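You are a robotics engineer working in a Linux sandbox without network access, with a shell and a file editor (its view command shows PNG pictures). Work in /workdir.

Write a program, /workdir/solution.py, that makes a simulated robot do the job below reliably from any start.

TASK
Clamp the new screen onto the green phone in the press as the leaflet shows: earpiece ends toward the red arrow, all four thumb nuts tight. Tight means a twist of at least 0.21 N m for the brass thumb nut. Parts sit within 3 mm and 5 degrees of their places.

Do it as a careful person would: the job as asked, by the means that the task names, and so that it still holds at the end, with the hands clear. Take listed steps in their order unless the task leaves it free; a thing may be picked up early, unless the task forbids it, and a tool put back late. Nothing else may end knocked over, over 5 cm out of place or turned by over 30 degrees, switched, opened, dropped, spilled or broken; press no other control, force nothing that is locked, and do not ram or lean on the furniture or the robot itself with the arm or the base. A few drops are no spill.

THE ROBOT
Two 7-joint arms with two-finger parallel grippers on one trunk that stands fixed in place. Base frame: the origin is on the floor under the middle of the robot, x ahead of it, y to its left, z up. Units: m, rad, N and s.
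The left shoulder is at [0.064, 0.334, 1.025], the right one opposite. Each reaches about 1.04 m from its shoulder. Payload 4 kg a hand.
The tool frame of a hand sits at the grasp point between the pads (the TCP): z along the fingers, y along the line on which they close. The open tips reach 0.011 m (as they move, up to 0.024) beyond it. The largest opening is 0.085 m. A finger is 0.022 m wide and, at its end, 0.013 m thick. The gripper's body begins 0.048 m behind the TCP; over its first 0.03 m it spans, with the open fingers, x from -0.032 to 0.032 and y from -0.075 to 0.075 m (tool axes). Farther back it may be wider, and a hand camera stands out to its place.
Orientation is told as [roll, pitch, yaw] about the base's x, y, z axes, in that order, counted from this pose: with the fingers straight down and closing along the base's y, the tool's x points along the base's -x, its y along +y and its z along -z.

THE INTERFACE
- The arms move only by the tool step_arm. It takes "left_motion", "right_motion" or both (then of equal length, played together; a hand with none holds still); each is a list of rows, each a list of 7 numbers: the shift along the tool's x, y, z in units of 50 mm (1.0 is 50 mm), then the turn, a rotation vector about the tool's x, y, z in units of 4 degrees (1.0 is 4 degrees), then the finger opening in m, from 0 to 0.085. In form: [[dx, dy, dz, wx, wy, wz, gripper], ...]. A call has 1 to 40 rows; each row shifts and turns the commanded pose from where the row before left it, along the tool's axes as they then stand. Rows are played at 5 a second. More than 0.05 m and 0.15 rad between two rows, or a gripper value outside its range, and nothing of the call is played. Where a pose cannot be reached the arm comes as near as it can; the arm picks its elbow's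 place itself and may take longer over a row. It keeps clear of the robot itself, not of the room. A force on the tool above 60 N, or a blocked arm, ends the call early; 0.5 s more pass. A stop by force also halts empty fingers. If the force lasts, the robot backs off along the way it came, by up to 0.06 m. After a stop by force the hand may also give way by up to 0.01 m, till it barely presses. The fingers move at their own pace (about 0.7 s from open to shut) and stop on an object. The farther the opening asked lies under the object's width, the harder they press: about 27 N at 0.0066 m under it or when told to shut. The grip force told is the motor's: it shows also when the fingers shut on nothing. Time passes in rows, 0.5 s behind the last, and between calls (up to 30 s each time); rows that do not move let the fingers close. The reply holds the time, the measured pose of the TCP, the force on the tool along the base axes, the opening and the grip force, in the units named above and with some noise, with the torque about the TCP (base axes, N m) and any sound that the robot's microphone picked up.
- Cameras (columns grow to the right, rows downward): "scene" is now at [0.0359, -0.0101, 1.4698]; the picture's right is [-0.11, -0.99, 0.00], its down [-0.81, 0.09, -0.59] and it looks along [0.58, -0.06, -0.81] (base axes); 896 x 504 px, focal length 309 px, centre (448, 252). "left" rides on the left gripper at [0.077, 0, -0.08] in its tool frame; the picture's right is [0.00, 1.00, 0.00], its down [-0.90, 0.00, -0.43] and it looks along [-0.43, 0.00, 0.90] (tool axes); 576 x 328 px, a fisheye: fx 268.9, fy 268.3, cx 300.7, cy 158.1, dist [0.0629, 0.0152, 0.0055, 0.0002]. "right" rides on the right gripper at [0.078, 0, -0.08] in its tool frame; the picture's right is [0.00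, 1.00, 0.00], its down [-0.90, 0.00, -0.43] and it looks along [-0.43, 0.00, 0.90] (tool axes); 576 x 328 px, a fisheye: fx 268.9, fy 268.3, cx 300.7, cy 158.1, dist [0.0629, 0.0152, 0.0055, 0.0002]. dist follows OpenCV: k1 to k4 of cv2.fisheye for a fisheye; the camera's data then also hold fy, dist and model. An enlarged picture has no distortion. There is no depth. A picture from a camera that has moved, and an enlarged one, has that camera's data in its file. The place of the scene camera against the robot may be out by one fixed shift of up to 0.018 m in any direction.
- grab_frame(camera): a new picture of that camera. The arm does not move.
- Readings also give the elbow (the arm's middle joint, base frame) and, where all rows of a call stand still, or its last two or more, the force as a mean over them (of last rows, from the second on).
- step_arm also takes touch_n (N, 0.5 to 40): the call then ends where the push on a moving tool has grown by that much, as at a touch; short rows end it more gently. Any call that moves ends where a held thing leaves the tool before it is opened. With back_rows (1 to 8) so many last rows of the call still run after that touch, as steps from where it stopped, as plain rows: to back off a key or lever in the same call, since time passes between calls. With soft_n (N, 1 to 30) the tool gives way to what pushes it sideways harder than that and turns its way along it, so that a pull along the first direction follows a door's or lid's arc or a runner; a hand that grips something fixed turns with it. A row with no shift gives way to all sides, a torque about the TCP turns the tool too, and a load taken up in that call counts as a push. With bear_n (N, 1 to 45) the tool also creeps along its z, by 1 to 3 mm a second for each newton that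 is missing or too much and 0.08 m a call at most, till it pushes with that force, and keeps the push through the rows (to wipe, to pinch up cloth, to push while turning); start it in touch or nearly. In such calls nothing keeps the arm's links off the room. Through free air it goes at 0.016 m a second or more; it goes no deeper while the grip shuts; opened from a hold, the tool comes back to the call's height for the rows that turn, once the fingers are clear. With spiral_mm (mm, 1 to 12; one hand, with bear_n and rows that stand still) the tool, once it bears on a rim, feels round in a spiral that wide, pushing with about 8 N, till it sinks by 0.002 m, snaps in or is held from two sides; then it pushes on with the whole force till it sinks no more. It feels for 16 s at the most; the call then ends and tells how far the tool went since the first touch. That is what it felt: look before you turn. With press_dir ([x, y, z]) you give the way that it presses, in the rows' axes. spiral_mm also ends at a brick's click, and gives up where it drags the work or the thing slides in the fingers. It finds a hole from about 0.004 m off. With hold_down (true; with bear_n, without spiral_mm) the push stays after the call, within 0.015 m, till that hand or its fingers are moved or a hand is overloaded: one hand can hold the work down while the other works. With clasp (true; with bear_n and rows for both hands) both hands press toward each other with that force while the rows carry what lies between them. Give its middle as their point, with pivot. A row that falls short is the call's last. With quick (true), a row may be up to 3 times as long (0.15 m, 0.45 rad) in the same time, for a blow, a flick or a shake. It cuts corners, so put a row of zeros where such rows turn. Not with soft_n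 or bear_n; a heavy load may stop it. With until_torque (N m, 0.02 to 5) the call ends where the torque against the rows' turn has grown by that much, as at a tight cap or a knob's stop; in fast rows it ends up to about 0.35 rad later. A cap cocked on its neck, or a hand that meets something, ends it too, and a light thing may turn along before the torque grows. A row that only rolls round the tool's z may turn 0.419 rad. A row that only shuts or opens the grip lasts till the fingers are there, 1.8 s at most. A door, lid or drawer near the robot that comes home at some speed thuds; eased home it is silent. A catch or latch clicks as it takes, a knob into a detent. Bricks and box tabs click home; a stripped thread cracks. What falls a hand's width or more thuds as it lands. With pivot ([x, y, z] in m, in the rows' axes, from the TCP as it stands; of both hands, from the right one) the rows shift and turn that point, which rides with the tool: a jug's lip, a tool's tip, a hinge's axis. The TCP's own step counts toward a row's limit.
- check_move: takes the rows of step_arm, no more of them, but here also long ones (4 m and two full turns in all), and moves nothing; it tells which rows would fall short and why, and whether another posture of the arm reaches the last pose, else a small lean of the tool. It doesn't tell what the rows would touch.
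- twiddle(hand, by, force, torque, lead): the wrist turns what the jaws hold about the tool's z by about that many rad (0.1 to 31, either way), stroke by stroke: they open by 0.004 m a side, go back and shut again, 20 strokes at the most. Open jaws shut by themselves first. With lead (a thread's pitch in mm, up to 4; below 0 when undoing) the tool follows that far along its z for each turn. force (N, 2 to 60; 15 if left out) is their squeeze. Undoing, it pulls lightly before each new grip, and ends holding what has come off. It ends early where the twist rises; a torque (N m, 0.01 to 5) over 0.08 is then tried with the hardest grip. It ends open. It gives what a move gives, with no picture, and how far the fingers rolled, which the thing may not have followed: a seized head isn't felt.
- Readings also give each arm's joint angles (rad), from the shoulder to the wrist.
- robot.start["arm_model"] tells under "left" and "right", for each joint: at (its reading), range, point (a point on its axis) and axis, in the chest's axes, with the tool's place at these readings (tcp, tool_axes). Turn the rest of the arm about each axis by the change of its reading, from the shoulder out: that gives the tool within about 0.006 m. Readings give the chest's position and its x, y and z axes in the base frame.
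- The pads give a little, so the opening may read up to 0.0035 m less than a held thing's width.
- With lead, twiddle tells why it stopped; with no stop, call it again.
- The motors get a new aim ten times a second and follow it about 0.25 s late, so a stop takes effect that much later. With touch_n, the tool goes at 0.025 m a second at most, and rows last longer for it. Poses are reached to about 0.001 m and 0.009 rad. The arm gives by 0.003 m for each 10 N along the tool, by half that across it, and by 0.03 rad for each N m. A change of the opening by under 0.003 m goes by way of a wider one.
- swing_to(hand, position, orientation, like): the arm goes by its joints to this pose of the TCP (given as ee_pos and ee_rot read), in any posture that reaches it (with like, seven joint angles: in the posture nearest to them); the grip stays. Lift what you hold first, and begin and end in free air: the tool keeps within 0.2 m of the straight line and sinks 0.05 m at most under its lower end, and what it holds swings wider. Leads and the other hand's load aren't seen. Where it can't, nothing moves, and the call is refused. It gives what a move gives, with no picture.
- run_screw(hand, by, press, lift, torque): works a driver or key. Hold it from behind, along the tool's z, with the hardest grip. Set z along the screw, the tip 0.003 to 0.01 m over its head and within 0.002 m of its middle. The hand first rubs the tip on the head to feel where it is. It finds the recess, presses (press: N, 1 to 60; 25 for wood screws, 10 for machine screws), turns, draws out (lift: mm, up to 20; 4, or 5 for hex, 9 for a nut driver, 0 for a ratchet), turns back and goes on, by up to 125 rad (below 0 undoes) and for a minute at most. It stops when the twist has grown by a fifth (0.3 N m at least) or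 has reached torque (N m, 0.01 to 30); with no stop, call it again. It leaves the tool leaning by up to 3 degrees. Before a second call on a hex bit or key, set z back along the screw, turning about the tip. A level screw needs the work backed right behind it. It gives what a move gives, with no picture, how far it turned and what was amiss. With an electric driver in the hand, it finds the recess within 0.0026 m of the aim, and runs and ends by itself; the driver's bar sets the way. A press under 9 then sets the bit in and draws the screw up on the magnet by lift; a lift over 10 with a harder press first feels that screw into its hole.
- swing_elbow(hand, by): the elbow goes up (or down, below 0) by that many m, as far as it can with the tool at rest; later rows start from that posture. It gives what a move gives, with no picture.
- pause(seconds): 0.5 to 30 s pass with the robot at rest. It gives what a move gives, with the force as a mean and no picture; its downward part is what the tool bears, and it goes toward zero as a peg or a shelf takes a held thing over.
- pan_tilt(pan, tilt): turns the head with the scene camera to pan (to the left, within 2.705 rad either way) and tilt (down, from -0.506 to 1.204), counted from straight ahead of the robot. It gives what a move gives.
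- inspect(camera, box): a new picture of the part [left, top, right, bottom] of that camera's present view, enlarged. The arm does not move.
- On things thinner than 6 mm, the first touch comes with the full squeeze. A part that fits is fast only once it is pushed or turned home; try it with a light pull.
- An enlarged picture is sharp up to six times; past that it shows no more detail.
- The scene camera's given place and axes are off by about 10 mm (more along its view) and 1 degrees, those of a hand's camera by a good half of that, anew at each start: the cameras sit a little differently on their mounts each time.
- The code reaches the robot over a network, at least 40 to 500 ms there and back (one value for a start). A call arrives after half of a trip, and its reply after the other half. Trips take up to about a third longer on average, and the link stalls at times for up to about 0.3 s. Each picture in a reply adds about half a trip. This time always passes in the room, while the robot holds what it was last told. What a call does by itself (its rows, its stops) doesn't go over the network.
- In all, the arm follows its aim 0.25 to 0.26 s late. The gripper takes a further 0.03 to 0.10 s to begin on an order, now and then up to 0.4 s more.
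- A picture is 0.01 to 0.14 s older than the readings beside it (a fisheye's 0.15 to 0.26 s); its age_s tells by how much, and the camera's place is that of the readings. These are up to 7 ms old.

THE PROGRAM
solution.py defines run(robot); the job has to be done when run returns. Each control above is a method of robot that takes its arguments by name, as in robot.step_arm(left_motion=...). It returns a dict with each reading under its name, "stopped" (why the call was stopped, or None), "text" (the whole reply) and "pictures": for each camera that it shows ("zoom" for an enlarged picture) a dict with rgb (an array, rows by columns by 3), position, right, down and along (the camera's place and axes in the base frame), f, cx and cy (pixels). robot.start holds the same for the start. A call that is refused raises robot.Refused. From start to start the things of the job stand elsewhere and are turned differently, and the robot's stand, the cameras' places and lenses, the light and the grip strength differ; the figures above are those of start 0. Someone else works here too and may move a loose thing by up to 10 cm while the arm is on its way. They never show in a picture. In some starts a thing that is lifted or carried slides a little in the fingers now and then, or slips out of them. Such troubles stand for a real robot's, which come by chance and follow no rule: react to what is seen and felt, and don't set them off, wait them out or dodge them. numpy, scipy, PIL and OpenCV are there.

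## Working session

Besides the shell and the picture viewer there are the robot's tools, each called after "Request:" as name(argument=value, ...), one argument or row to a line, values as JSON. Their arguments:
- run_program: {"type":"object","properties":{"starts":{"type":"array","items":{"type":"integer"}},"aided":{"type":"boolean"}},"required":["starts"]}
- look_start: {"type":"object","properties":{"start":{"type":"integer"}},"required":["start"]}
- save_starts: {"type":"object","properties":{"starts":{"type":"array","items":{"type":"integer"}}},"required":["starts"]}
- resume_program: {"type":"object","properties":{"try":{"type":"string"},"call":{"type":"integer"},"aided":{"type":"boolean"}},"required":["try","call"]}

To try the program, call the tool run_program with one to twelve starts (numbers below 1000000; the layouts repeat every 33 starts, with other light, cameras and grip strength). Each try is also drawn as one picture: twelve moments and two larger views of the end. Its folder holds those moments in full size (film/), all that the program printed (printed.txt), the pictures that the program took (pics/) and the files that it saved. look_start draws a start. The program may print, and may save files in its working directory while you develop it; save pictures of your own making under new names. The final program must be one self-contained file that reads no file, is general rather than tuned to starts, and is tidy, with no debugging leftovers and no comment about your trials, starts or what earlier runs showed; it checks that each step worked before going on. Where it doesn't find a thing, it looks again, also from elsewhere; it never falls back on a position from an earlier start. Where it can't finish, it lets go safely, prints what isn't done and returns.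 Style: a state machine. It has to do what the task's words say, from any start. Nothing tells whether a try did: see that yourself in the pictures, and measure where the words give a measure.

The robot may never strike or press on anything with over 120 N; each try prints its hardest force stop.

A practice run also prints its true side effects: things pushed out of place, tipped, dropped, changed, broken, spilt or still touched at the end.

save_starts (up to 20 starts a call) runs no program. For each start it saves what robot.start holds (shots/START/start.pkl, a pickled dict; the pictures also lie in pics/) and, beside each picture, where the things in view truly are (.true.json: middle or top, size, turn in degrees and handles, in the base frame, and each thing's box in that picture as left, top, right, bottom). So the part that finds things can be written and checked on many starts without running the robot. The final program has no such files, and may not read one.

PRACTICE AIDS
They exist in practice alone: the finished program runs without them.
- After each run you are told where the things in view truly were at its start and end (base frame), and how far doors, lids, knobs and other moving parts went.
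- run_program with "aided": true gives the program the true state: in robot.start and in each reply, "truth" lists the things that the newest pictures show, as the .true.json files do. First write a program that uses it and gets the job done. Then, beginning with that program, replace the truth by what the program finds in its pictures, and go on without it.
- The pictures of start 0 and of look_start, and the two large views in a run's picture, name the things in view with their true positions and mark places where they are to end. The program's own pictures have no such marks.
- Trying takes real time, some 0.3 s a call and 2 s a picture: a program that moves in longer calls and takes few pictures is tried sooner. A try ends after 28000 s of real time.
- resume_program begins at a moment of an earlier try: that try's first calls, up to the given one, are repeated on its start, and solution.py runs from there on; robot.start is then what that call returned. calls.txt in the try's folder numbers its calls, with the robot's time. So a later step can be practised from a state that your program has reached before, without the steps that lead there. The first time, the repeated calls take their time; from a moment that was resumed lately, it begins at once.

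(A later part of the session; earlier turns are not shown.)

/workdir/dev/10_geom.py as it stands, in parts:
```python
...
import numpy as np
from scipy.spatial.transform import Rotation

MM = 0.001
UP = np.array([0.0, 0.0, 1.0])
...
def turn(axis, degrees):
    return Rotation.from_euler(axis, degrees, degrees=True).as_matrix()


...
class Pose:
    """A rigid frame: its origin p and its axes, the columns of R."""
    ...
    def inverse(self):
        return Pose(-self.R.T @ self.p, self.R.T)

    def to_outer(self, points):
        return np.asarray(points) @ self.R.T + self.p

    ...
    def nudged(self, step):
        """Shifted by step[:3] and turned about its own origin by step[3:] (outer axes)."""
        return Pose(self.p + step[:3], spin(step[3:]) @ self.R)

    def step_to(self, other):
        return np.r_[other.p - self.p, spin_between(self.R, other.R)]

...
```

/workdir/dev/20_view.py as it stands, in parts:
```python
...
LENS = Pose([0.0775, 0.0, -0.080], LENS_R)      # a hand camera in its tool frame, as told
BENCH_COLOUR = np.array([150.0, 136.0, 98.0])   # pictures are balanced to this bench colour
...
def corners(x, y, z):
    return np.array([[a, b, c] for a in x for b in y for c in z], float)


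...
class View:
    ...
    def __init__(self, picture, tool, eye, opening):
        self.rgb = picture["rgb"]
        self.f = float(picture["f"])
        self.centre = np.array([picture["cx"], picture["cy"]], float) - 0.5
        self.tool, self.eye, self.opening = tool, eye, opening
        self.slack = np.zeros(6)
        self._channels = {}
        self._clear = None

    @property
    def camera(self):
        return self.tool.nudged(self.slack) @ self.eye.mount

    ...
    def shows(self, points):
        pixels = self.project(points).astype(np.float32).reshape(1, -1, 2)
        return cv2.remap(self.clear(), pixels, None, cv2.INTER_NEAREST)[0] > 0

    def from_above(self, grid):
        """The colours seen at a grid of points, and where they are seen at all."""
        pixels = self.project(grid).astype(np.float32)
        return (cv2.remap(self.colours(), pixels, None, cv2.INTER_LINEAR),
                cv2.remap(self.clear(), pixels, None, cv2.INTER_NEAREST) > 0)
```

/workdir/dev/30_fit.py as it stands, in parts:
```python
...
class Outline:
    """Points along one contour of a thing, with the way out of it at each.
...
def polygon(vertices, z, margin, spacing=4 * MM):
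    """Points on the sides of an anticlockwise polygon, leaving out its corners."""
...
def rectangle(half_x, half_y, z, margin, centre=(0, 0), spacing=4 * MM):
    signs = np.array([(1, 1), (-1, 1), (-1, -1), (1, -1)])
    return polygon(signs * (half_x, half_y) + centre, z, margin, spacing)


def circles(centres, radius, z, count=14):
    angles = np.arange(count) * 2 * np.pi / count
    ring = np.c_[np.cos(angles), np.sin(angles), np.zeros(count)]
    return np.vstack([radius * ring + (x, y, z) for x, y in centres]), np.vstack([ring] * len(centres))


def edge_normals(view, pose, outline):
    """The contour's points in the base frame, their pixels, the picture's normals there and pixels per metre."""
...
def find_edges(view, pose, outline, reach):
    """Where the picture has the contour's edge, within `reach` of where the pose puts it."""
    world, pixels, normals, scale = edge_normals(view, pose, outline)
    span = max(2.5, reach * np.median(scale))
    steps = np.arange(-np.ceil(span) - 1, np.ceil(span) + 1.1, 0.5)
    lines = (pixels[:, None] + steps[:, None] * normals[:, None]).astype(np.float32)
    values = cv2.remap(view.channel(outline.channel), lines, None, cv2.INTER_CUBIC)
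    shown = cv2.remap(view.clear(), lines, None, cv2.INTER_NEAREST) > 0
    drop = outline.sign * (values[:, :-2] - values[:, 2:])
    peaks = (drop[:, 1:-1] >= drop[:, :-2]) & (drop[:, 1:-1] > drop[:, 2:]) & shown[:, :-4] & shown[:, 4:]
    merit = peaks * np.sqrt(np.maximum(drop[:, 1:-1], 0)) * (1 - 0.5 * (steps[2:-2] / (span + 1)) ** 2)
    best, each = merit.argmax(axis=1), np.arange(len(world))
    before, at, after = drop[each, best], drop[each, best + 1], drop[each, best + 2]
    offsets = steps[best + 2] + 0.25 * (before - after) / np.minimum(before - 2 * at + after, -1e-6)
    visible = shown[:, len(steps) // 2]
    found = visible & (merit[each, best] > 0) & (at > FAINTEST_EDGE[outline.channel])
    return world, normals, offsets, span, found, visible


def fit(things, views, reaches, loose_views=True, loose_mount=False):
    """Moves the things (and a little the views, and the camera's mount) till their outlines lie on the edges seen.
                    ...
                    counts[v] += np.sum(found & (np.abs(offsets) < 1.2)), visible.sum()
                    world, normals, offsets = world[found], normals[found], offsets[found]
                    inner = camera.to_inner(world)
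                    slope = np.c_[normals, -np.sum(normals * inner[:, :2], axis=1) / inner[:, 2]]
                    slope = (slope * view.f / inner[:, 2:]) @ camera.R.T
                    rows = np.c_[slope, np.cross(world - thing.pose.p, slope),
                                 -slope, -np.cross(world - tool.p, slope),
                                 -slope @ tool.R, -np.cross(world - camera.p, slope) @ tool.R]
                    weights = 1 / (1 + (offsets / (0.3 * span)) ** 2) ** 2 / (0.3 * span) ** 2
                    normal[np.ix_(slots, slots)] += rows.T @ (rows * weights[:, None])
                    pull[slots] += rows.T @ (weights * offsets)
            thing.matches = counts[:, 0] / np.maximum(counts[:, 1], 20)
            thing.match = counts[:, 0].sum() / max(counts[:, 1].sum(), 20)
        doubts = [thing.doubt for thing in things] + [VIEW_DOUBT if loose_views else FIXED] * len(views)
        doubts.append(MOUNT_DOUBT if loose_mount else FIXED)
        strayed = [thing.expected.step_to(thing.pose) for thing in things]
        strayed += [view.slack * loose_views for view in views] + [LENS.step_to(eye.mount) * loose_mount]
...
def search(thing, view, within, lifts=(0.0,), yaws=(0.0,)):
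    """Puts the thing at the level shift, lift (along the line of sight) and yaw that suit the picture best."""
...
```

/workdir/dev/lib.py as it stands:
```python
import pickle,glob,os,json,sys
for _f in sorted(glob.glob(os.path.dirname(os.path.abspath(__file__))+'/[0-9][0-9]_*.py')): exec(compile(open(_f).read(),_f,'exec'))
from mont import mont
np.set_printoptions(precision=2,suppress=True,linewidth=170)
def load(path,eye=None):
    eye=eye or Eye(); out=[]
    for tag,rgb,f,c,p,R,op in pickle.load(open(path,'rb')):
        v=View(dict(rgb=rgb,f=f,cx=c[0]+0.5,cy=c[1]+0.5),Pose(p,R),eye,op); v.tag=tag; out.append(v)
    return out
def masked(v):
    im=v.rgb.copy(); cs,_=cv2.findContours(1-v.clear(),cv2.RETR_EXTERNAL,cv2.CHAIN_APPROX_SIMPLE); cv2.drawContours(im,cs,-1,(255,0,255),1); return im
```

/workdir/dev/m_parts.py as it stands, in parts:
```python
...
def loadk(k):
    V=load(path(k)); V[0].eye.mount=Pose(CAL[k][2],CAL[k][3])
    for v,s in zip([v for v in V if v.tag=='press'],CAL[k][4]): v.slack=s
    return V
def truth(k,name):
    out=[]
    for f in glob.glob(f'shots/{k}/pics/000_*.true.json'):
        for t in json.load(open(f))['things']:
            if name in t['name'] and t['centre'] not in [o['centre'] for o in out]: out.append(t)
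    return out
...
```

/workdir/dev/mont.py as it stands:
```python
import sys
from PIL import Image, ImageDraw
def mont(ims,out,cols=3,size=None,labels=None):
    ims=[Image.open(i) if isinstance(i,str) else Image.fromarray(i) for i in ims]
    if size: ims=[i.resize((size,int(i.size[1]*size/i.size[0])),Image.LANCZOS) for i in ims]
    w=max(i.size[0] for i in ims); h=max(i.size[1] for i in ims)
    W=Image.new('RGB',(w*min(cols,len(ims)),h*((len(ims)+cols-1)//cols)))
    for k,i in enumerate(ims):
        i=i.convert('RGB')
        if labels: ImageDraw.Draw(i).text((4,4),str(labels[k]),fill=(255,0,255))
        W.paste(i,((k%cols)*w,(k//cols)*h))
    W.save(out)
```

View /workdir/pics/m2.png

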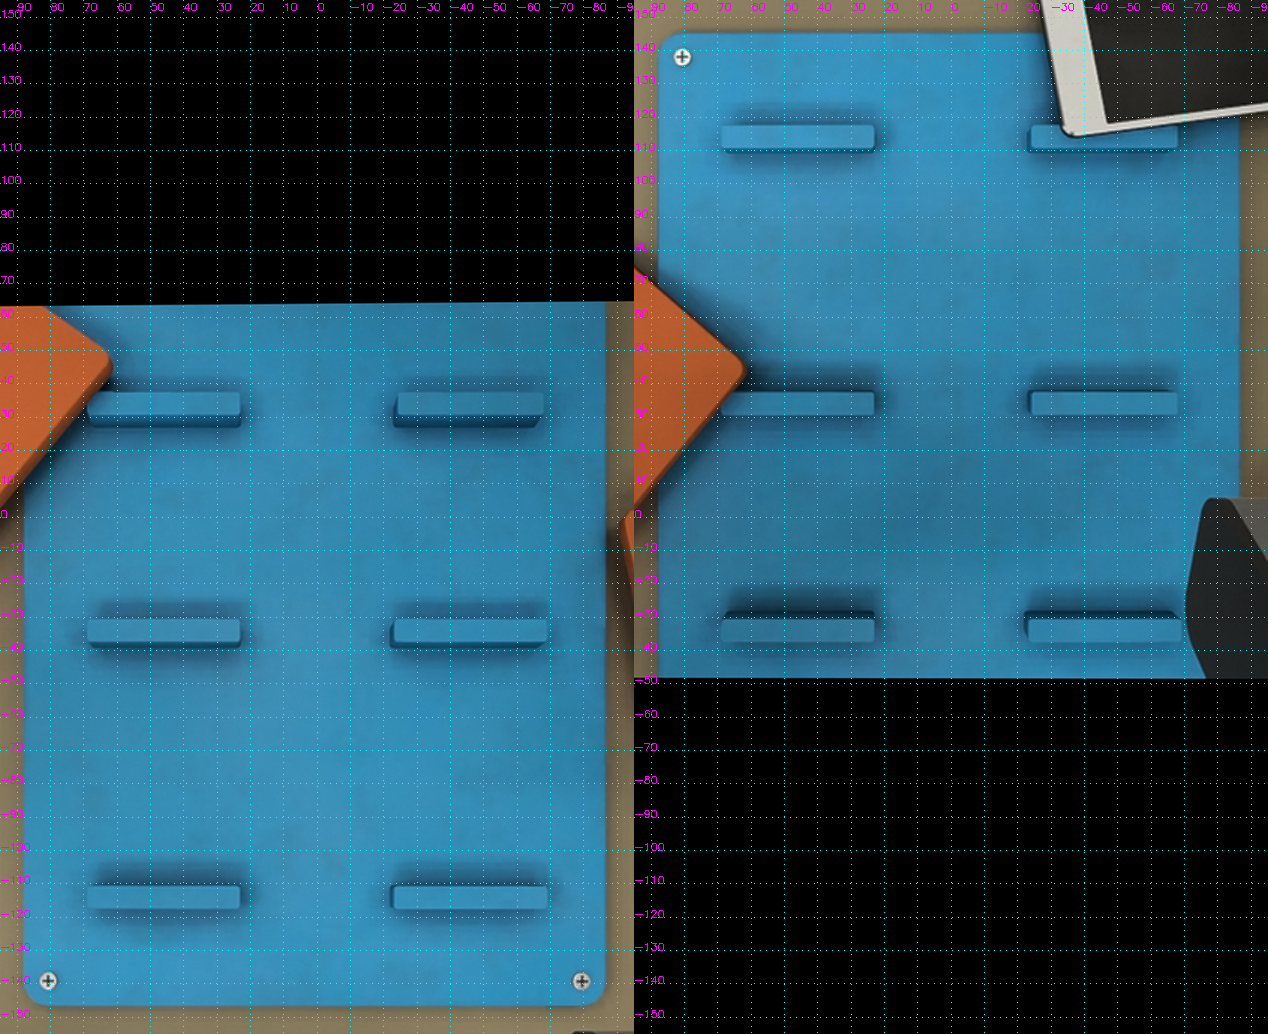

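```bash
cd /workdir; cat > dev/35_kinds.py <<'EOF'

# ---------------------------------------------------------------- the things of the job

def four(x, y):
    return [(x, y), (-x, -y), (x, -y), (-x, y)]


class Kind:
    """What one sort of thing is like, in its own frame: the origin under its middle, x along it, z up.

    blocks:  its shape, as boxes (x, y, half length, half width, top), the whole footprint first.
    patches: its looks from above, as (colour class, weight, x, y, half length, half width, rim);
             with a rim, the patch is the band of that width round the box.
    alike:   the turn, in degrees, after which it looks the same.
    """

    def __init__(self, name, blocks, patches, outlines, alike, may_lean=False):
        self.name, self.outlines, self.alike, self.may_lean = name, outlines, alike, may_lean
        self.blocks = np.array(blocks, float) * MM
        self.patches = [(colour, weight, *(np.array(box) * MM)) for colour, weight, *box in patches]
        self.half, self.height = self.blocks[0, 2:4], self.blocks[:, 4].max()


PRESS_FLOOR = 12 * MM
STUDS = np.array(four(56, 48)) * MM
STUD_TOP = PRESS_FLOOR + 36.6 * MM
PLATE_THICKNESS = 6.5 * MM

PRESS = Kind(
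    "press",
    [(0, 0, 94, 65, 12)] + [(x, y, 7, 7, 32) for x, y in four(56, 48)] + [(x, y, 4, 4, 49) for x, y in four(56, 48)]
    + [(x, y, 3, 10, 27) for x, y in four(64, 26)] + [(x, y, 10, 3, 27) for x, y in four(57, 33)],
    [("dark", 0.8, 0, 0, 92, 63, 0), ("red", 0.2, 78, 0, 5, 8, 0), ("dark", -0.5, 0, 0, 102, 73, 15)],
    [Outline(*rectangle(0.0945, 0.0656, PRESS_FLOOR, 0.008, spacing=0.008), "warm", -1, wall=PRESS_FLOOR),
     Outline(*circles(four(0.084, 0.055), 0.00323, PRESS_FLOOR + 0.001), "light", 1, fine=True),
     Outline(*polygon([(0.0892, 0), (0.073, 0.01317), (0.073, -0.01317)], PRESS_FLOOR, 0.002), "red", 1, fine=True),
     Outline(*rectangle(0.0056, 0.0351, PRESS_FLOOR, 0.0015, (-0.08105, 0), 0.005), "light", 1, fine=True),
     Outline(*circles(STUDS, 0.007, PRESS_FLOOR + 0.020), "light", 1, fine=True),
     Outline(*circles(STUDS, 0.003, STUD_TOP, 8), "light", 1, fine=True)],
    alike=360)

RACK = Kind(
    "rack",
    [(0, 0, 148, 90, 3)] + [(x, y, 3.5, 23, 11) for x, y in four(34, 46) + four(114, 46)],
    [("blue", 1.3, 0, 0, 148, 90, 0), ("blue", -2.0, 0, 0, 150, 92, 20)],
    [Outline(*rectangle(0.1478, 0.0898, 0.003, 0.008, spacing=0.010), "blue", 1, wall=0.003)],
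    alike=180)

PAD = Kind(
    "pad",
    [(0, 0, 60.5, 29.5, 5)],
    [("orange", 1.0, 0, 0, 58, 27, 0), ("orange", -0.6, 0, 0, 64, 33, 10)],
    [Outline(*rectangle(0.0605, 0.0295, 0.0047, 0.005), "red", 1, wall=0.0035)],
    alike=180, may_lean=True)

PHONE = Kind(
    "phone",
    [(0, 0, 60.5, 29.5, 9)],
    [("pale", 0.4, 41, 0, 14, 24, 0), ("pale", 0.2, -47, 10, 9, 14, 0), ("pale", -0.4, -5, 0, 24, 17, 0),
     ("grey", 0.3, -5, 0, 28, 25, 0), ("orange", 0.15, -42, -13, 5, 6, 0), ("pale", -0.6, 0, 0, 64, 33, 10)],
    [Outline(*rectangle(0.05843, 0.02745, 0.0078, 0.005, spacing=0.006), "light", 1),
     Outline(*rectangle(0.02894, 0.02116, 0.0077, 0.002, (-0.00486, 0)), "light", -1),
     Outline(*rectangle(0.0060, 0.0073, 0.0077, 0.0015, (-0.04224, -0.0132)), "warm", 1, fine=True),
     Outline(*circles([(0.05196, -0.0159)], 0.002, 0.0078, 8), "light", -1, fine=True)],
    alike=360, may_lean=True)

SCREEN = Kind(
    "screen",
    [(0, 0, 58.8, 27.9, 3.2)],
    [("pale", 0.3, 52, 0, 6, 25, 0), ("pale", 0.3, -52, 0, 6, 25, 0), ("dark", 0.4, 0, 0, 42, 22, 0),
     ("grey", 0.2, 0, 0, 56, 26, 0), ("pale", -0.6, 0, 0, 62, 31, 10)],
    [Outline(*rectangle(0.05827, 0.02774, 0.0032, 0.005, spacing=0.006), "light", 1, wall=0.0003),
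     Outline(*rectangle(0.04531, 0.02533, 0.0032, 0.002, (-0.0004, 0), 0.005), "light", -1),
     Outline(*rectangle(0.00132, 0.00775, 0.0032, 0.001, (0.05154, 0), 0.002), "light", -1, fine=True),
     Outline(*circles([(0.05154, -0.016)], 0.0016, 0.0032, 8), "light", -1, fine=True)],
    alike=360, may_lean=True)

PLATE = Kind(
    "plate",
    [(0, 0, 70, 61, 6.5), (0, 0, 26, 9, 34)],
    [("dark", 0.6, 0, 0, 23, 6, 0), ("dark", -0.8, 0, 0, 36, 22, 12), ("glass", 0.5, 0, 0, 36, 22, 34),
     ("glass", -0.3, 0, 0, 74, 65, 10)],
    [Outline(*rectangle(0.0701, 0.0611, 0.007, 0.004, spacing=0.006), "warm", -1, wall=0.007),
     Outline(*rectangle(0.02577, 0.0088, 0.0317, 0.004, spacing=0.003), "light", -1, wall=0.024),
     Outline(*circles(STUDS, 0.0048, 0.0), "warm", 1, wall=-0.007, fine=True)],
    alike=180, may_lean=True)

NUT = Kind(
    "nut",
    [(0, 0, 14, 14, 15)],
    [("brass", 1.1, 0, 0, 4, 4, 7), ("brass", -1.0, 0, 0, 19, 19, 7)],
    [Outline(*circles([(0, 0)], 0.0135, 0.0152, 40), "warm", 1, wall=0.010),
     Outline(*circles([(0, 0)], 0.0039, 0.0152, 20), "light", -1, fine=True)],
    alike=0, may_lean=True)


class Thing:
    """One thing of some kind, where it was last seen."""

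    def __init__(self, kind, pose):
        self.kind, self.outlines = kind, kind.outlines
        self.match, self.matches = 0.0, []
        self.expect(pose)

    def expect(self, pose, shift=0.05, lift=None, lean=None, yaw=0.3):
        """Starts the next fit from this pose, trusting it to about these amounts."""
        self.pose = self.expected = pose
        lift = lift or (0.008 if self.kind.may_lean else 0.0003)
        lean = lean or (0.15 if self.kind.may_lean else 1e-5)
        self.doubt = np.array([shift, shift, lift, lean, lean, yaw if self.kind.alike else 1e-5])

    def footprint(self, z=0.0, margin=0.0, spacing=0.01):
        """Points all over it at this height of its own."""
        x, y = (np.linspace(-h - margin, h + margin, 2 + int(2 * h / spacing)) for h in self.kind.half)
        return self.pose.to_outer(corners(x, y, [z]))

    def hull(self, margin=0.0):
        x, y = ((-h - margin, h + margin) for h in self.kind.half)
        return self.pose.to_outer(corners(x, y, (0, self.kind.height)))
EOF
cat > dev/40_survey.py <<'EOF'

# ---------------------------------------------------------------- finding things on the bench

class Chart:
    """A level grid over the bench."""
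    LOW, HIGH = np.array([0.20, -0.80]), np.array([1.05, 0.40])

    def __init__(self, cell):
        self.cell = cell
        self.x, self.y = (np.arange(low, high, cell) for low, high in zip(self.LOW, self.HIGH))
        self.shape = len(self.x), len(self.y)

    def points(self, z):
        return corners(self.x, self.y, [z]).reshape(*self.shape, 3)

    def index(self, points):
        cells = np.round((np.asarray(points)[..., :2] - self.LOW) / self.cell).astype(int)
        return np.clip(cells[..., 0], 0, self.shape[0] - 1), np.clip(cells[..., 1], 0, self.shape[1] - 1)

    def region(self, points):
        mask = np.zeros(self.shape, np.uint8)
        cells = (points[:, 1::-1] - self.LOW[::-1]) / self.cell
        cv2.fillConvexPoly(mask, cv2.convexHull(np.round(16 * cells).astype(np.int32)), 1, shift=4)
        return mask > 0


COARSE, FINE = Chart(2.5 * MM), Chart(1 * MM)


def ramp(values, none, full):
    return np.clip((values - none) / (full - none), 0, 1)


def balance(view, level):
    """Sets the camera's gains by the bench, the commonest strong warm colour in the picture."""
    view.eye.gain = np.ones(3)
    colours, seen = view.from_above(COARSE.points(level))
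    colours = colours[seen & (colours.min(axis=2) > 15)]
    tints = np.log(colours[:, [0, 2]] / colours[:, 1:2])
    counts, reds, blues = np.histogram2d(*tints.T, bins=80, range=[(-0.8, 0.8), (-1.1, 0.5)])
    counts = cv2.GaussianBlur(counts, (0, 0), 1.0)
    peaks = np.argwhere((counts == cv2.dilate(counts, np.ones((5, 5)))) & (counts > 0.25 * counts.max()))
    red, blue = min(peaks, key=lambda peak: peak[1] - 0.3 * peak[0])
    bench = np.abs(tints - (reds[red] + 0.01, blues[blue] + 0.01)).max(axis=1) < 0.04
    view.eye.gain = BENCH_COLOUR / np.median(colours[bench], axis=0)
    view.forget()


def colour_classes(views, level):
    """Maps of how much each spot of the bench looks orange, blue, brass and so on."""
    maps, seen = [], []
    for view in views:
        colours, shown = view.from_above(COARSE.points(level + 6 * MM))
        logs = np.log((cv2.blur(colours, (2, 2), anchor=(0, 0)) + 4) / (BENCH_COLOUR + 4)).astype(np.float32)
        red, blue, light = logs[..., 0] - logs[..., 1], logs[..., 2] - logs[..., 1], logs[..., 1]
        grey = ramp(blue, 0.12, 0.24) * ramp(red, -0.5, -0.35) * ramp(red, 0.25, 0.1)
        maps.append({
            "orange": ramp(red, 0.12, 0.26) * ramp(blue, 0.05, -0.1),
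            "blue": ramp(red, -0.3, -0.5) * ramp(blue, 0.2, 0.4),
            "red": ramp(red, 0.3, 0.5) * ramp(blue, -0.1, 0.1),
            "brass": ramp(blue, -0.15, -0.45) * ramp(red, 0.6, 0.45),
            "glass": ramp(blue, 0.04, 0.11) * ramp(red, -0.45, -0.3) * ramp(light, -0.7, -0.5),
            "grey": grey,
            "pale": grey * ramp(light, -0.1, 0.15),
            "dark": grey * ramp(light, -0.1, -0.35),
            "bench": ramp(np.hypot(red, blue), 0.14, 0.09) * ramp(light, -0.9, -0.7),
        })
        seen.append(shown)
    classes = {"seen": np.any(seen, axis=0)}
    for name in maps[0]:
        layers = np.array([layer[name] for layer in maps]) * seen
        mean = layers.sum(axis=0) / np.maximum(np.sum(seen, axis=0), 1)
        classes[name] = (layers.max(axis=0) if name in ("brass", "bench") else mean).astype(np.float32)
    return classes


def likely_places(kind, classes, level, count):
    """The best few (likeness, pose) for this kind of thing."""
    reach = int(np.hypot(*kind.half) / COARSE.cell) + 12
    offsets = corners(*[np.arange(-reach, reach + 1) * COARSE.cell] * 2, [0]).reshape(2 * reach + 1, -1, 3)
    yaws = np.arange(0, max(kind.alike, 1), 7.5)
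    likeness = np.zeros((len(yaws), *COARSE.shape), np.float32)
    for layer, yaw in zip(likeness, yaws):
        inner, kernels = offsets @ turn("z", yaw), {}
        for colour, weight, x, y, half_x, half_y, rim in kind.patches:
            beyond = np.maximum(np.abs(inner[..., 0] - x) - half_x, np.abs(inner[..., 1] - y) - half_y)
            patch = ramp(beyond - rim, 1 * MM, -1 * MM) - (rim > 0) * ramp(beyond, 1 * MM, -1 * MM)
            kernels[colour] = kernels.get(colour, 0) + weight * patch / patch.sum()
        for colour, kernel in kernels.items():
            layer += cv2.filter2D(classes[colour], -1, kernel.astype(np.float32), borderType=cv2.BORDER_CONSTANT)
    best, places = likeness.max(axis=0), []
    for _ in range(count):
        i, j = np.unravel_index(best.argmax(), best.shape)
        pose = Pose([COARSE.x[i], COARSE.y[j], level], turn("z", yaws[likeness[:, i, j].argmax()]))
        places.append((float(best[i, j]), pose))
        cv2.circle(best, (int(j), int(i)), int(1.5 * kind.half[1] / COARSE.cell), -1.0, -1)
    return places


def identify(kind, pose, views):
    """The thing of this kind near this pose, lying whichever way round suits the pictures best."""
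    views = [view for view in views if view.shows(Thing(kind, pose).footprint()).mean() > 0.7]
    tries = []
    for yaw in (0, 180) if kind.alike == 360 else (0,):
        thing = Thing(kind, Pose(pose.p + 3 * MM * kind.may_lean * UP, pose.R @ turn("z", yaw)))
        if views:
            fit([thing], views, np.array([8, 8, 6, 6, 4, 4, 3, 3, 2, 2]) * MM, loose_views=False)
        tries.append(thing)
    return max(tries, key=lambda thing: thing.match)
EOF
python3 - <<'EOF'
p='/workdir/dev/20_view.py'
s=open(p).read()
s=s.replace('''        self._channels = {}
        self._clear = None

    @property''','''        self.forget()

    def forget(self):
        self._channels, self._clear = {}, None

    @property''')
open(p,'w').write(s)
EOF
cat > dev/t_detect.py <<'EOF'
from m_parts import *
from lib import Thing
import time
NAMES={PAD:'pad',PHONE:'green phone',SCREEN:'new screen',PLATE:'plate',NUT:'nut'}
for k in map(int,sys.argv[1:]):
    V=loadk(k)[:2]; t0=time.time()
    balance(V[0],0.74); C=colour_classes(V,0.74); out=[]
    for kind,n in ((PRESS,1),(RACK,1),(PAD,2),(PHONE,1),(SCREEN,1),(PLATE,1),(NUT,4)):
        s=kind.name+':'
        for like,pose in likely_places(kind,C,0.74,n+2):
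            if like<0.3: continue
            t=identify(kind,pose,V); e=''
            if kind in NAMES:
                c=t.pose.to_outer([0,0,kind.height/2]); tr=min(truth(k,NAMES[kind]),key=lambda u:np.linalg.norm(c-u['centre']))
                d=np.linalg.norm(c-tr['centre'])*1e3
                e=' X' if d>20 else ' e%.1f'%d+(' y%.0f'%(((t.pose.yaw-tr['yaw']-90+kind.alike/2)%kind.alike)-kind.alike/2) if kind.alike else '')
            s+=' [%.2f %.2f%s]'%(like,t.match,e)
        out.append(s)
    print(k,(BENCH_COLOUR/V[0].eye.gain).round(),round(time.time()-t0,1),' '.join(out))
EOF
python3 dev/t_detect.py 0 1 2 3 4 5 6 7 8 9 10 11
```

```text
0 [126. 113.  84.] 9.6 press: [0.73 0.85] [0.36 0.19] rack: [0.93 0.75] [0.39 0.12] pad: [0.99 0.99 e1.4 y0] [0.94 0.69 e6.4 y1] [0.57 0.26 X] [0.56 0.62 X] phone: [0.96 1.00 e1.4 y-1] [0.58 0.29 X] [0.50 0.59 X] screen: [0.97 1.00 e1.2 y0] [0.92 0.42 X] [0.77 0.46 X] plate: [0.83 0.95 e0.8 y-0] [0.72 0.23 X] [0.54 0.15 X] nut: [1.10 0.64 e9.8] [1.10 0.79 e0.7] [1.10 0.70 e12.5] [1.09 0.77 e5.8]
1 [151. 134. 100.] 8.0 press: [0.71 0.90] rack: [1.06 0.96] [0.44 0.32] pad: [0.99 0.99 e1.0 y0] [0.98 1.00 e0.9 y-0] [0.57 0.43 X] [0.56 0.47 X] phone: [0.94 1.00 e1.9 y1] [0.55 0.50 X] [0.53 0.14 X] screen: [0.97 1.00 e0.8 y-0] [0.92 0.46 X] [0.68 0.17 X] plate: [0.84 0.95 e0.8 y-0] [0.70 0.15 X] [0.55 0.14 X] nut: [1.10 0.72 e7.0] [1.10 0.39 e8.7] [1.09 0.57 e11.6] [1.09 0.72 e6.3]
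2 [134. 124.  95.] 8.4 press: [0.71 0.96] rack: [0.87 0.63] pad: [0.99 1.00 e2.2 y-1] [0.98 1.00 e3.2 y-0] [0.56 0.56 X] [0.55 0.46 X] phone: [0.58 0.52 X] [0.54 0.00 e5.7 y4] [0.49 0.19 X] screen: [0.94 1.00 e2.0 y0] [0.83 0.34 X] [0.70 0.29 X] plate: [0.89 0.94 e2.9 y0] [0.58 0.00 X] [0.50 0.00 X] nut: [1.10 0.69 e10.1] [1.10 0.87 e3.4] [1.09 0.75 e4.3] [0.62 0.00 e12.5] [0.62 0.16 X] [0.35 0.14 X]
3 [149. 130.  92.] 8.9 press: [0.75 0.95] rack: [0.80 0.70] [0.31 0.29] pad: [0.99 1.00 e0.7 y0] [0.98 0.99 e1.5 y0] [0.57 0.41 X] [0.56 0.56 X] phone: [0.93 1.00 e1.6 y0] [0.51 0.50 X] [0.44 0.17 X] screen: [0.91 0.41 X] [0.81 1.00 e1.1 y0] [0.72 0.39 X] plate: [0.89 0.94 e1.6 y1] [0.69 0.24 X] [0.56 0.13 X] nut: [1.10 0.52 e7.9] [1.10 0.97 e2.9] [1.09 0.90 e15.0] [0.76 0.76 e6.6]
4 [154. 136. 104.] 9.7 press: [0.79 0.96] [0.33 0.15] rack: [0.73 0.85] [0.40 0.00] pad: [1.00 0.94 e1.6 y0] [0.98 1.00 e1.1 y-0] [0.59 0.52 X] [0.58 0.50 X] phone: [0.87 0.99 e2.2 y1] [0.57 0.50 X] [0.44 0.16 X] screen: [1.06 1.00 e0.4 y0] [0.77 0.33 X] [0.70 0.23 X] plate: [0.94 0.94 e1.7 y1] [0.55 0.17 X] [0.52 0.13 X] nut: [1.10 0.69 e10.9] [1.09 0.83 e1.7] [1.09 0.33 e5.5] [1.08 0.72 e12.1] [0.57 0.23 X] [0.43 0.26 X]
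5 [161. 137.  96.] 8.8 press: [0.65 0.94] [0.31 0.07] [0.30 0.14] rack: [0.94 0.70] [0.32 0.25] pad: [1.00 0.99 e0.5 y-0] [1.00 1.00 e0.3 y-0] [0.58 0.51 X] [0.57 0.46 X] phone: [0.88 0.97 e1.2 y-0] [0.56 0.19 X] [0.56 0.50 X] screen: [0.86 0.40 X] [0.79 0.99 e1.4 y-0] [0.72 0.42 X] plate: [0.85 0.94 e0.7 y0] [0.69 0.14 X] [0.53 0.14 X] nut: [1.10 0.68 e2.5] [1.10 0.58 e5.1] [1.10 0.65 e7.9] [1.10 0.69 e8.4]
6 [118. 106.  79.] 8.8 press: [0.61 0.93] [0.37 0.11] rack: [1.21 0.83] [0.36 0.57] pad: [0.99 0.99 e2.0 y0] [0.97 1.00 e2.0 y-0] [0.59 0.32 X] [0.59 0.47 X] phone: [1.01 1.00 e0.9 y1] [0.52 0.50 X] [0.50 0.18 X] screen: [0.99 1.00 e1.4 y-0] [0.98 0.46 X] [0.64 0.20 X] plate: [0.87 0.92 e1.2 y-0] [0.74 0.16 X] [0.52 0.16 X] nut: [1.10 0.84 e1.1] [1.10 0.78 e6.4] [1.10 0.94 e3.4] [1.09 0.84 e4.0]
7 [133. 138. 112.] 9.1 press: [0.77 0.91] [0.38 0.17] rack: [1.04 0.68] [0.45 0.31] pad: [1.00 0.99 e5.6 y1] [0.98 0.99 e0.9 y-1] [0.58 0.50 X] [0.56 0.51 X] phone: [0.92 0.99 e0.6 y0] [0.65 0.26 X] [0.58 0.23 X] screen: [0.89 0.44 X] [0.85 1.00 e0.7 y-1] [0.79 0.43 X] plate: [0.92 0.93 e1.0 y-0] [0.65 0.12 X] [0.55 0.14 X] nut: [1.10 0.70 e8.1] [1.10 0.65 e10.5] [1.10 0.68 e10.6] [1.09 0.75 e5.2]
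8 [179. 137.  92.] 11.3 press: [0.74 0.76] [0.30 0.13] rack: [1.01 0.56] pad: [0.96 0.67 e5.5 y0] [0.94 0.62 e8.1 y1] [0.56 0.34 X] [0.56 0.31 X] phone: [0.92 0.85 e2.0 y-0] [0.51 0.55 X] [0.48 0.18 X] screen: [0.89 0.86 e2.3 y-1] [0.83 0.43 X] [0.77 0.39 X] plate: [0.74 0.77 e2.9 y1] [0.69 0.16 X] [0.58 0.13 X] nut: [1.10 0.78 e3.8] [1.10 0.62 e4.0] [1.10 0.90 e3.1] [1.10 0.61 e8.2] [0.43 0.21 X] [0.43 0.26 X]
9 [213. 167. 115.] 10.0 press: [0.77 0.93] [0.34 0.06] rack: [0.93 0.69] pad: [0.99 0.89 e1.8 y-0] [0.96 0.99 e4.2 y0] [0.55 0.45 X] [0.55 0.50 X] phone: [0.89 0.99 e1.8 y1] [0.51 0.50 X] [0.48 0.16 X] screen: [0.99 0.93 e1.2 y-1] [0.94 0.34 X] [0.80 0.40 X] plate: [0.70 0.15 X] [0.69 0.90 e3.2 y-0] [0.56 0.12 X] nut: [1.10 0.49 e16.1] [1.10 0.83 e4.0] [1.10 0.83 e2.2] [1.09 0.79 e5.9]
10 [146. 130.  96.] 11.0 press: [0.59 0.93] rack: [1.06 0.74] [0.45 0.29] pad: [1.00 0.96 e4.4 y1] [0.94 0.56 e10.7 y-1] [0.58 0.44 X] [0.57 0.48 X] phone: [0.90 1.00 e0.4 y0] [0.59 0.25 X] [0.55 0.21 X] screen: [0.97 0.77 e1.9 y-1] [0.83 0.39 X] [0.70 0.39 X] plate: [0.89 0.94 e0.8 y-0] [0.59 0.15 X] [0.49 0.13 X] nut: [1.10 0.62 e3.1] [1.10 0.74 e5.5] [1.09 0.91 e1.5] [1.09 0.81 e5.2]
11 [133. 120.  87.] 12.9 press: [0.71 0.96] [0.34 0.09] [0.31 0.14] rack: [0.73 0.78] pad: [0.98 0.99 e2.8 y-0] [0.96 1.00 e2.7 y-0] [0.56 0.41 X] [0.55 0.45 X] phone: [0.97 1.00 e1.9 y0] [0.51 0.54 X] [0.48 0.20 X] screen: [0.97 0.90 e0.8 y0] [0.93 0.46 X] [0.77 0.39 X] plate: [0.99 0.96 e1.6 y0] [0.71 0.26 X] [0.49 0.10 X] nut: [1.10 0.74 e6.3] [1.10 0.80 e4.6] [1.09 0.44 e11.0] [1.08 0.50 e7.8]
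```

```bash
cd /workdir; sed -i 's/^from scipy.spatial.transform import Rotation/from scipy.optimize import least_squares\nfrom scipy.spatial.transform import Rotation/' dev/10_geom.py
cat >> dev/40_survey.py <<'EOF'


def press_in(view, level):
    """The press as one picture alone shows it, with the camera taken to sit where it is now believed to."""
    _, pose = likely_places(PRESS, colour_classes([view], level), level, 1)[0]
    tries = [Thing(PRESS, pose), Thing(PRESS, Pose(pose.p, pose.R @ turn("z", 180)))]
    for press in tries:
        press.expect(press.pose, lift=0.02, lean=0.005)
        fit([press], [view], np.array([12, 10, 8, 6, 4, 4, 3, 3, 2, 2, 2]) * MM, loose_views=False)
    return max(tries, key=lambda press: press.match)


def calibrate(press, views):
    """Finds the camera's mount, and the press as far as it is in doubt, from several pictures of it."""
    eye = views[0].eye
    sightings = [(view, press_in(view, press.pose.p[2])) for view in views]
    sightings = [(view.tool, view.camera.inverse() @ seen.pose) for view, seen in sightings if seen.match > 0.5]
    if len(sightings) < 2:
        return False

    def misfit(x):
        mount, pose = LENS.nudged(x[:6]), press.expected.nudged(x[6:] * press.doubt)
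        gaps = [pose.step_to(tool @ mount @ seen) / ([MM] * 3 + [0.01] * 3) for tool, seen in sightings]
        return np.concatenate([*gaps, x[:6] / MOUNT_DOUBT, x[6:]])

    x = least_squares(misfit, np.zeros(12), loss="soft_l1").x
    eye.mount, press.pose = LENS.nudged(x[:6]), press.expected.nudged(x[6:] * press.doubt)
    for view in views:
        view.forget()
    fit([press], views, np.array([3, 2, 2, 1.5, 1, 1, 1]) * MM, loose_mount=True)
    return np.sum(press.matches > 0.55) >= len(views) - 1
EOF
cat > dev/t_cal.py <<'EOF'
from lib import *
import time
def path(k): return 'runs/006_start0/views.pkl' if k==0 else f'runs/007_start{k}/views.pkl'
for k in range(12):
    V=load(path(k)); t0=time.time(); balance(V[0],0.74)
    press=press_in(V[0],0.74); m=press.match; press.expect(Pose(press.pose.p,turn('z',press.pose.yaw)),lift=0.02)
    P=[v for v in V if v.tag=='press']
    ms=np.array([press_in(v,0.74).match for v in P])
    ok=calibrate(press,P); a=np.r_[press.pose.p*1e3,press.pose.yaw]
    fit([press],P+V[:2],np.array([3,3,2,2,1,1])*MM,loose_mount=True)
    print(k,round(m,2),ms,ok,a,np.r_[press.pose.p*1e3,press.pose.yaw],press.matches,round(time.time()-t0,1))
EOF
python3 dev/t_cal.py
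```

```text
0 0.88 [0.32 0.3  0.35 0.31] False [ 579.77 -166.42  731.9     0.11] [ 579.73 -165.96  734.94   -0.01] [0.3  0.28 0.84 0.84 0.87 0.85] 19.3
1 0.9 [0.89 0.87 0.87 0.88] True [ 580.06 -164.69  740.53    0.08] [ 580.06 -164.71  740.29    0.01] [0.89 0.86 0.87 0.89 0.9  0.9 ] 19.7
2 0.97 [0.97 0.96 0.96 0.96] True [ 480.24 -215.03  740.27    0.1 ] [ 480.24 -215.15  739.92    0.02] [0.97 0.96 0.96 0.96 0.96 0.97] 19.3
3 0.97 [0.96 0.96 0.95 0.96] True [ 530.03 -214.93  738.58    0.23] [ 530.12 -215.01  739.01    0.1 ] [0.96 0.97 0.96 0.97 0.97 0.93] 21.6
4 0.97 [0.95 0.19 0.94 0.95] True [ 479.86 -215.11  737.05    0.29] [ 479.95 -215.07  737.91    0.09] [0.96 0.95 0.94 0.96 0.96 0.94] 20.6
5 0.95 [0.24 0.92 0.24 0.26] True [ 580.08 -164.56  740.13    0.04] [ 580.05 -164.65  739.37    0.01] [0.93 0.92 0.91 0.93 0.95 0.94] 19.2
6 0.95 [0.93 0.92 0.93 0.93] True [ 579.74 -215.13  740.48    0.08] [ 579.72 -215.17  740.06    0.07] [0.94 0.92 0.93 0.93 0.94 0.91] 19.7
7 0.91 [0.91 0.9  0.91 0.9 ] True [ 580.24 -164.76  740.89   -0.24] [ 580.22 -164.79  740.47    0.  ] [0.91 0.9  0.91 0.9  0.9  0.92] 15.8
8 0.89 [0.89 0.88 0.22 0.92] True [ 580.33 -164.88  739.13    0.35] [ 580.32 -165.01  738.96   -0.13] [0.9  0.87 0.9  0.9  0.89 0.86] 14.2
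9 0.96 [0.25 0.94 0.95 0.31] True [ 580.   -164.68  739.03    0.34] [ 579.98 -164.8   738.38    0.  ] [0.97 0.94 0.95 0.96 0.96 0.97] 14.8
10 0.93 [0.94 0.91 0.92 0.92] True [ 579.6  -164.81  740.32   -0.03] [ 579.57 -164.82  740.3     0.12] [0.94 0.93 0.93 0.93 0.93 0.93] 14.9
11 0.97 [0.97 0.96 0.97 0.96] True [ 530.19 -164.99  739.83    0.21] [ 530.17 -165.    739.52    0.14] [0.97 0.95 0.97 0.96 0.97 0.97] 13.1
```

```bash
cd /workdir; cat >> dev/lib.py <<'EOF'
def draw(v,things,z=1):
    im=cv2.resize(v.rgb,None,fx=z,fy=z,interpolation=cv2.INTER_CUBIC)
    for t in things:
        for o in t.outlines:
            w,px,n,s=edge_normals(v,t.pose,o)
            for p in px:
                if np.abs(p).max()<3000: cv2.circle(im,tuple(((p+0.5)*z*16-8).astype(int)),12,(255,0,255),-1,cv2.LINE_AA,4)
    return im
EOF
cat > /tmp/a.py <<'EOF'
import sys; sys.path.insert(0,'dev')
from lib import *
def path(k): return 'runs/006_start0/views.pkl' if k==0 else f'runs/007_start{k}/views.pkl'
ims=[]
for k,j in ((0,0),(5,2),(9,0)):
    V=load(path(k)); balance(V[0],0.74); v=[v for v in V if v.tag=='press'][j]
    l,pose=likely_places(PRESS,colour_classes([v],0.74),0.74,1)[0]; print(l,pose.p,pose.yaw)
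    t=press_in(v,0.74); print(t.pose.p,t.pose.yaw,t.match)
    ims+=[draw(v,[Thing(PRESS,pose)]),draw(v,[t])]
mont(ims[::2]+ims[1::2],'pics/m2.png',3,size=450)
EOF
python3 /tmp/a.py
```

```text
0.6355641484260559 [ 0.58 -0.16  0.74] 0.0
[ 0.58 -0.16  0.73] 0.5707024201482687 0.32
0.8874070048332214 [ 0.59 -0.17  0.74] 0.0
[ 0.59 -0.17  0.74] 0.29073379810035094 0.23636363636363636
0.5543371438980103 [ 0.58 -0.17  0.74] 0.0
[ 0.58 -0.17  0.74] 0.06631883216193442 0.2509090909090909
```

View /workdir/pics/m2.png

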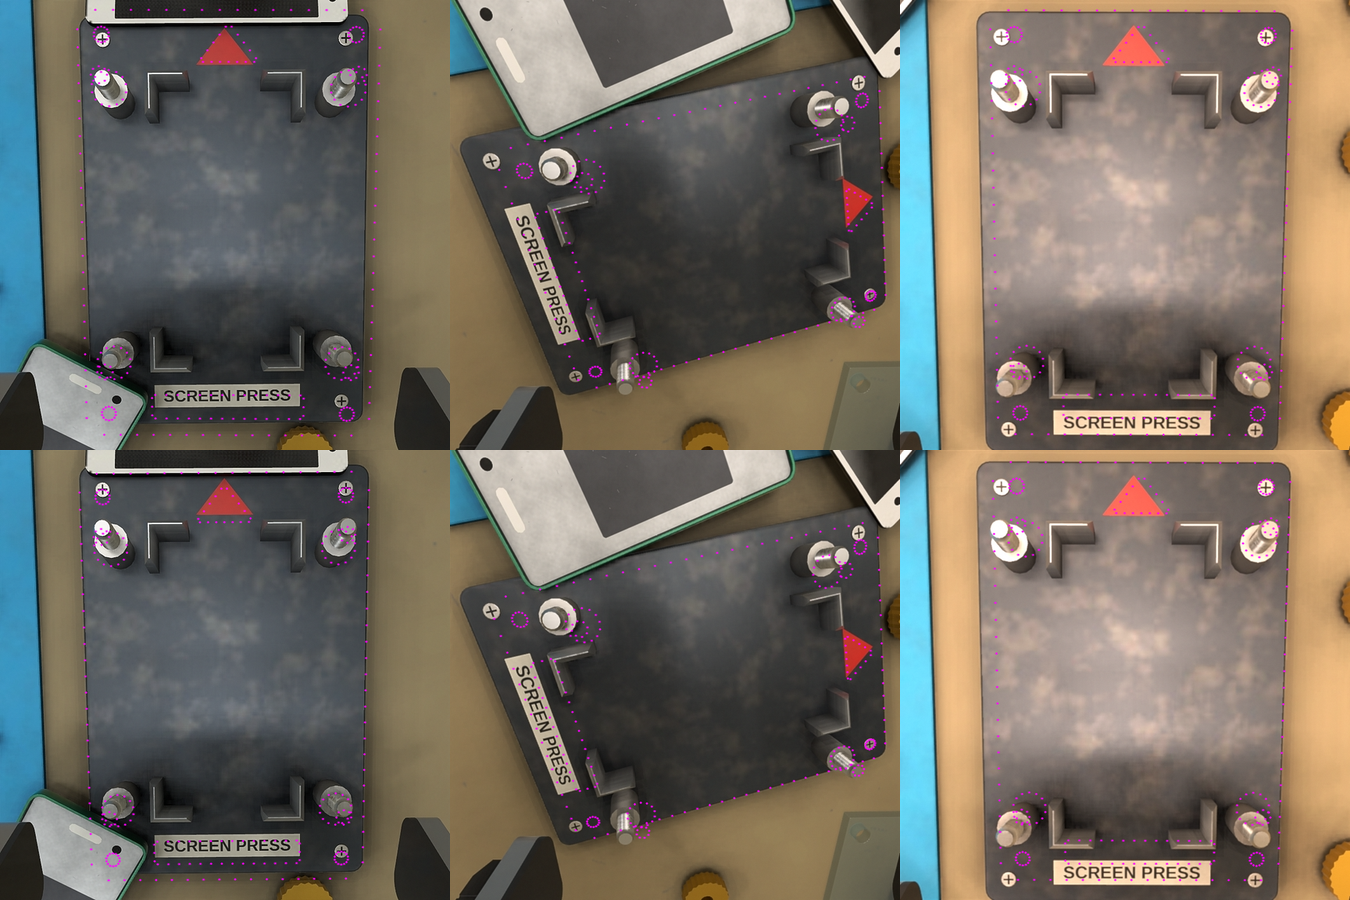

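```bash
cd /workdir; python3 - <<'EOF'
p='/workdir/dev/30_fit.py'
s=open(p).read()
s=s.replace("merit = peaks * np.sqrt(np.maximum(drop[:, 1:-1], 0)) * (1","merit = peaks * np.maximum(drop[:, 1:-1], 0) * (1")
s=s.replace("weights = 1 / (1 + (offsets / (0.3 * span)) ** 2) ** 2 / (0.3 * span) ** 2","width = span * (0.6 if reach > 3 * MM else 0.3)\n                    weights = 1 / (1 + (offsets / width) ** 2) ** 2 / width ** 2")
open(p,'w').write(s)
p='/workdir/dev/35_kinds.py'
s=open(p).read()
s=s.replace('''[("dark", 0.8, 0, 0, 92, 63, 0), ("red", 0.2, 78, 0, 5, 8, 0), ("dark", -0.5, 0, 0, 102, 73, 15)],''','''[("dark", 0.4, 0, 0, 92, 63, 0), ("grey", 0.6, 0, 0, 92, 63, 0), ("red", 0.2, 78, 0, 5, 8, 0),
     ("grey", -0.7, 0, 0, 102, 73, 15)],''')
open(p,'w').write(s)
p='/workdir/dev/40_survey.py'
s=open(p).read()
i=s.index('def press_in'); j=s.index('def calibrate')
s=s[:i]+'''def press_in(view, near):
    """The press as one picture alone shows it, with the camera taken to sit where it is now believed to."""
    press = Thing(PRESS, near)
    search(press, view, 35 * MM, lifts=np.arange(-24, 25, 4) * MM, yaws=(-2, -1, 0, 1, 2))
    press.expect(press.pose, lift=0.02, lean=0.02)
    fit([press], [view], np.array([3, 3, 2, 2, 1.5, 1]) * MM, loose_views=False)
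    return press


'''+s[j:]
s=s.replace("press_in(view, press.pose.p[2])","press_in(view, press.pose)")
open(p,'w').write(s)
p='/workdir/dev/t_cal.py'
s=open(p).read()
s=s.replace("press=press_in(V[0],0.74); m=press.match;","c=[(l,identify(PRESS,p,V[:1])) for l,p in likely_places(PRESS,colour_classes(V[:1],0.74),0.74,3)]; print([(round(l,2),round(float(t.match),2)) for l,t in c],end=' '); press=press_in(V[0],max(c,key=lambda a:a[1].match)[1].pose); m=press.match;")
s=s.replace("press_in(v,0.74)","press_in(v,press.pose)")
open(p,'w').write(s)
EOF
python3 dev/t_cal.py
```

```text
[(0.87, 0.38), (0.46, 0.15), (0.3, 0.14)] 0 0.87 [0.84 0.84 0.84 0.83] True [ 579.8  -164.69  739.29    0.24] [ 579.83 -164.67  739.73    0.07] [0.85 0.85 0.83 0.85 0.86 0.84] 15.6
[(0.87, 0.9), (0.43, 0.15), (0.39, 0.16)] 1 0.9 [0.89 0.37 0.87 0.89] True [ 580.05 -164.69  740.52    0.09] [ 580.06 -164.71  740.28    0.01] [0.89 0.86 0.87 0.89 0.9  0.9 ] 16.5
[(0.86, 0.97), (0.32, 0.11), (0.28, 0.17)] 2 0.97 [0.97 0.96 0.96 0.96] True [ 480.24 -215.03  740.26    0.1 ] [ 480.24 -215.15  739.91    0.02] [0.97 0.96 0.96 0.96 0.96 0.96] 16.1
[(0.94, 0.97), (0.31, 0.12), (0.3, 0.11)] 3 0.97 [0.96 0.97 0.95 0.48] True [ 530.03 -214.93  738.59    0.23] [ 530.12 -215.01  739.01    0.1 ] [0.96 0.97 0.95 0.96 0.97 0.92] 18.7
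[(0.91, 0.97), (0.4, 0.2), (0.28, 0.09)] 4 0.96 [0.96 0.95 0.95 0.95] True [ 479.86 -215.11  737.05    0.27] [ 479.95 -215.07  737.9     0.09] [0.96 0.95 0.94 0.95 0.96 0.93] 20.5
[(0.77, 0.54), (0.41, 0.13), (0.3, 0.11)] 5 0.95 [0.93 0.92 0.92 0.93] True [ 580.07 -164.56  740.14    0.03] [ 580.04 -164.65  739.37    0.01] [0.93 0.92 0.91 0.93 0.95 0.93] 17.9
[(0.79, 0.94), (0.43, 0.08), (0.3, 0.16)] 6 0.95 [0.93 0.92 0.94 0.93] True [ 579.74 -215.13  740.48    0.06] [ 579.72 -215.17  740.05    0.07] [0.93 0.92 0.93 0.93 0.95 0.89] 19.5
[(0.92, 0.9), (0.47, 0.16), (0.32, 0.17)] 7 0.9 [0.91 0.91 0.92 0.91] True [ 580.24 -164.76  740.89   -0.24] [ 580.22 -164.79  740.48    0.  ] [0.91 0.9  0.91 0.91 0.89 0.92] 18.1
[(0.91, 0.73), (0.36, 0.12), (0.34, 0.25)] 8 0.87 [0.89 0.87 0.9  0.37] True [ 580.33 -164.88  739.13    0.35] [ 580.32 -165.01  738.95   -0.13] [0.9  0.87 0.9  0.9  0.89 0.85] 18.7
[(1.0, 0.7), (0.46, 0.15), (0.3, 0.1)] 9 0.96 [0.96 0.94 0.95 0.97] True [ 580.   -164.68  739.04    0.33] [ 579.98 -164.8   738.37    0.  ] [0.97 0.94 0.95 0.96 0.96 0.97] 17.2
[(0.76, 0.69), (0.34, 0.11), (0.3, 0.15)] 10 0.93 [0.94 0.88 0.93 0.92] True [ 579.59 -164.81  740.34   -0.02] [ 579.57 -164.82  740.31    0.12] [0.94 0.92 0.93 0.93 0.93 0.92] 16.7
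[(0.87, 0.95), (0.43, 0.11), (0.28, 0.17)] 11 0.97 [0.97 0.96 0.97 0.96] True [ 530.2  -164.99  739.81    0.22] [ 530.16 -165.    739.53    0.15] [0.97 0.95 0.97 0.96 0.97 0.96] 17.4
```

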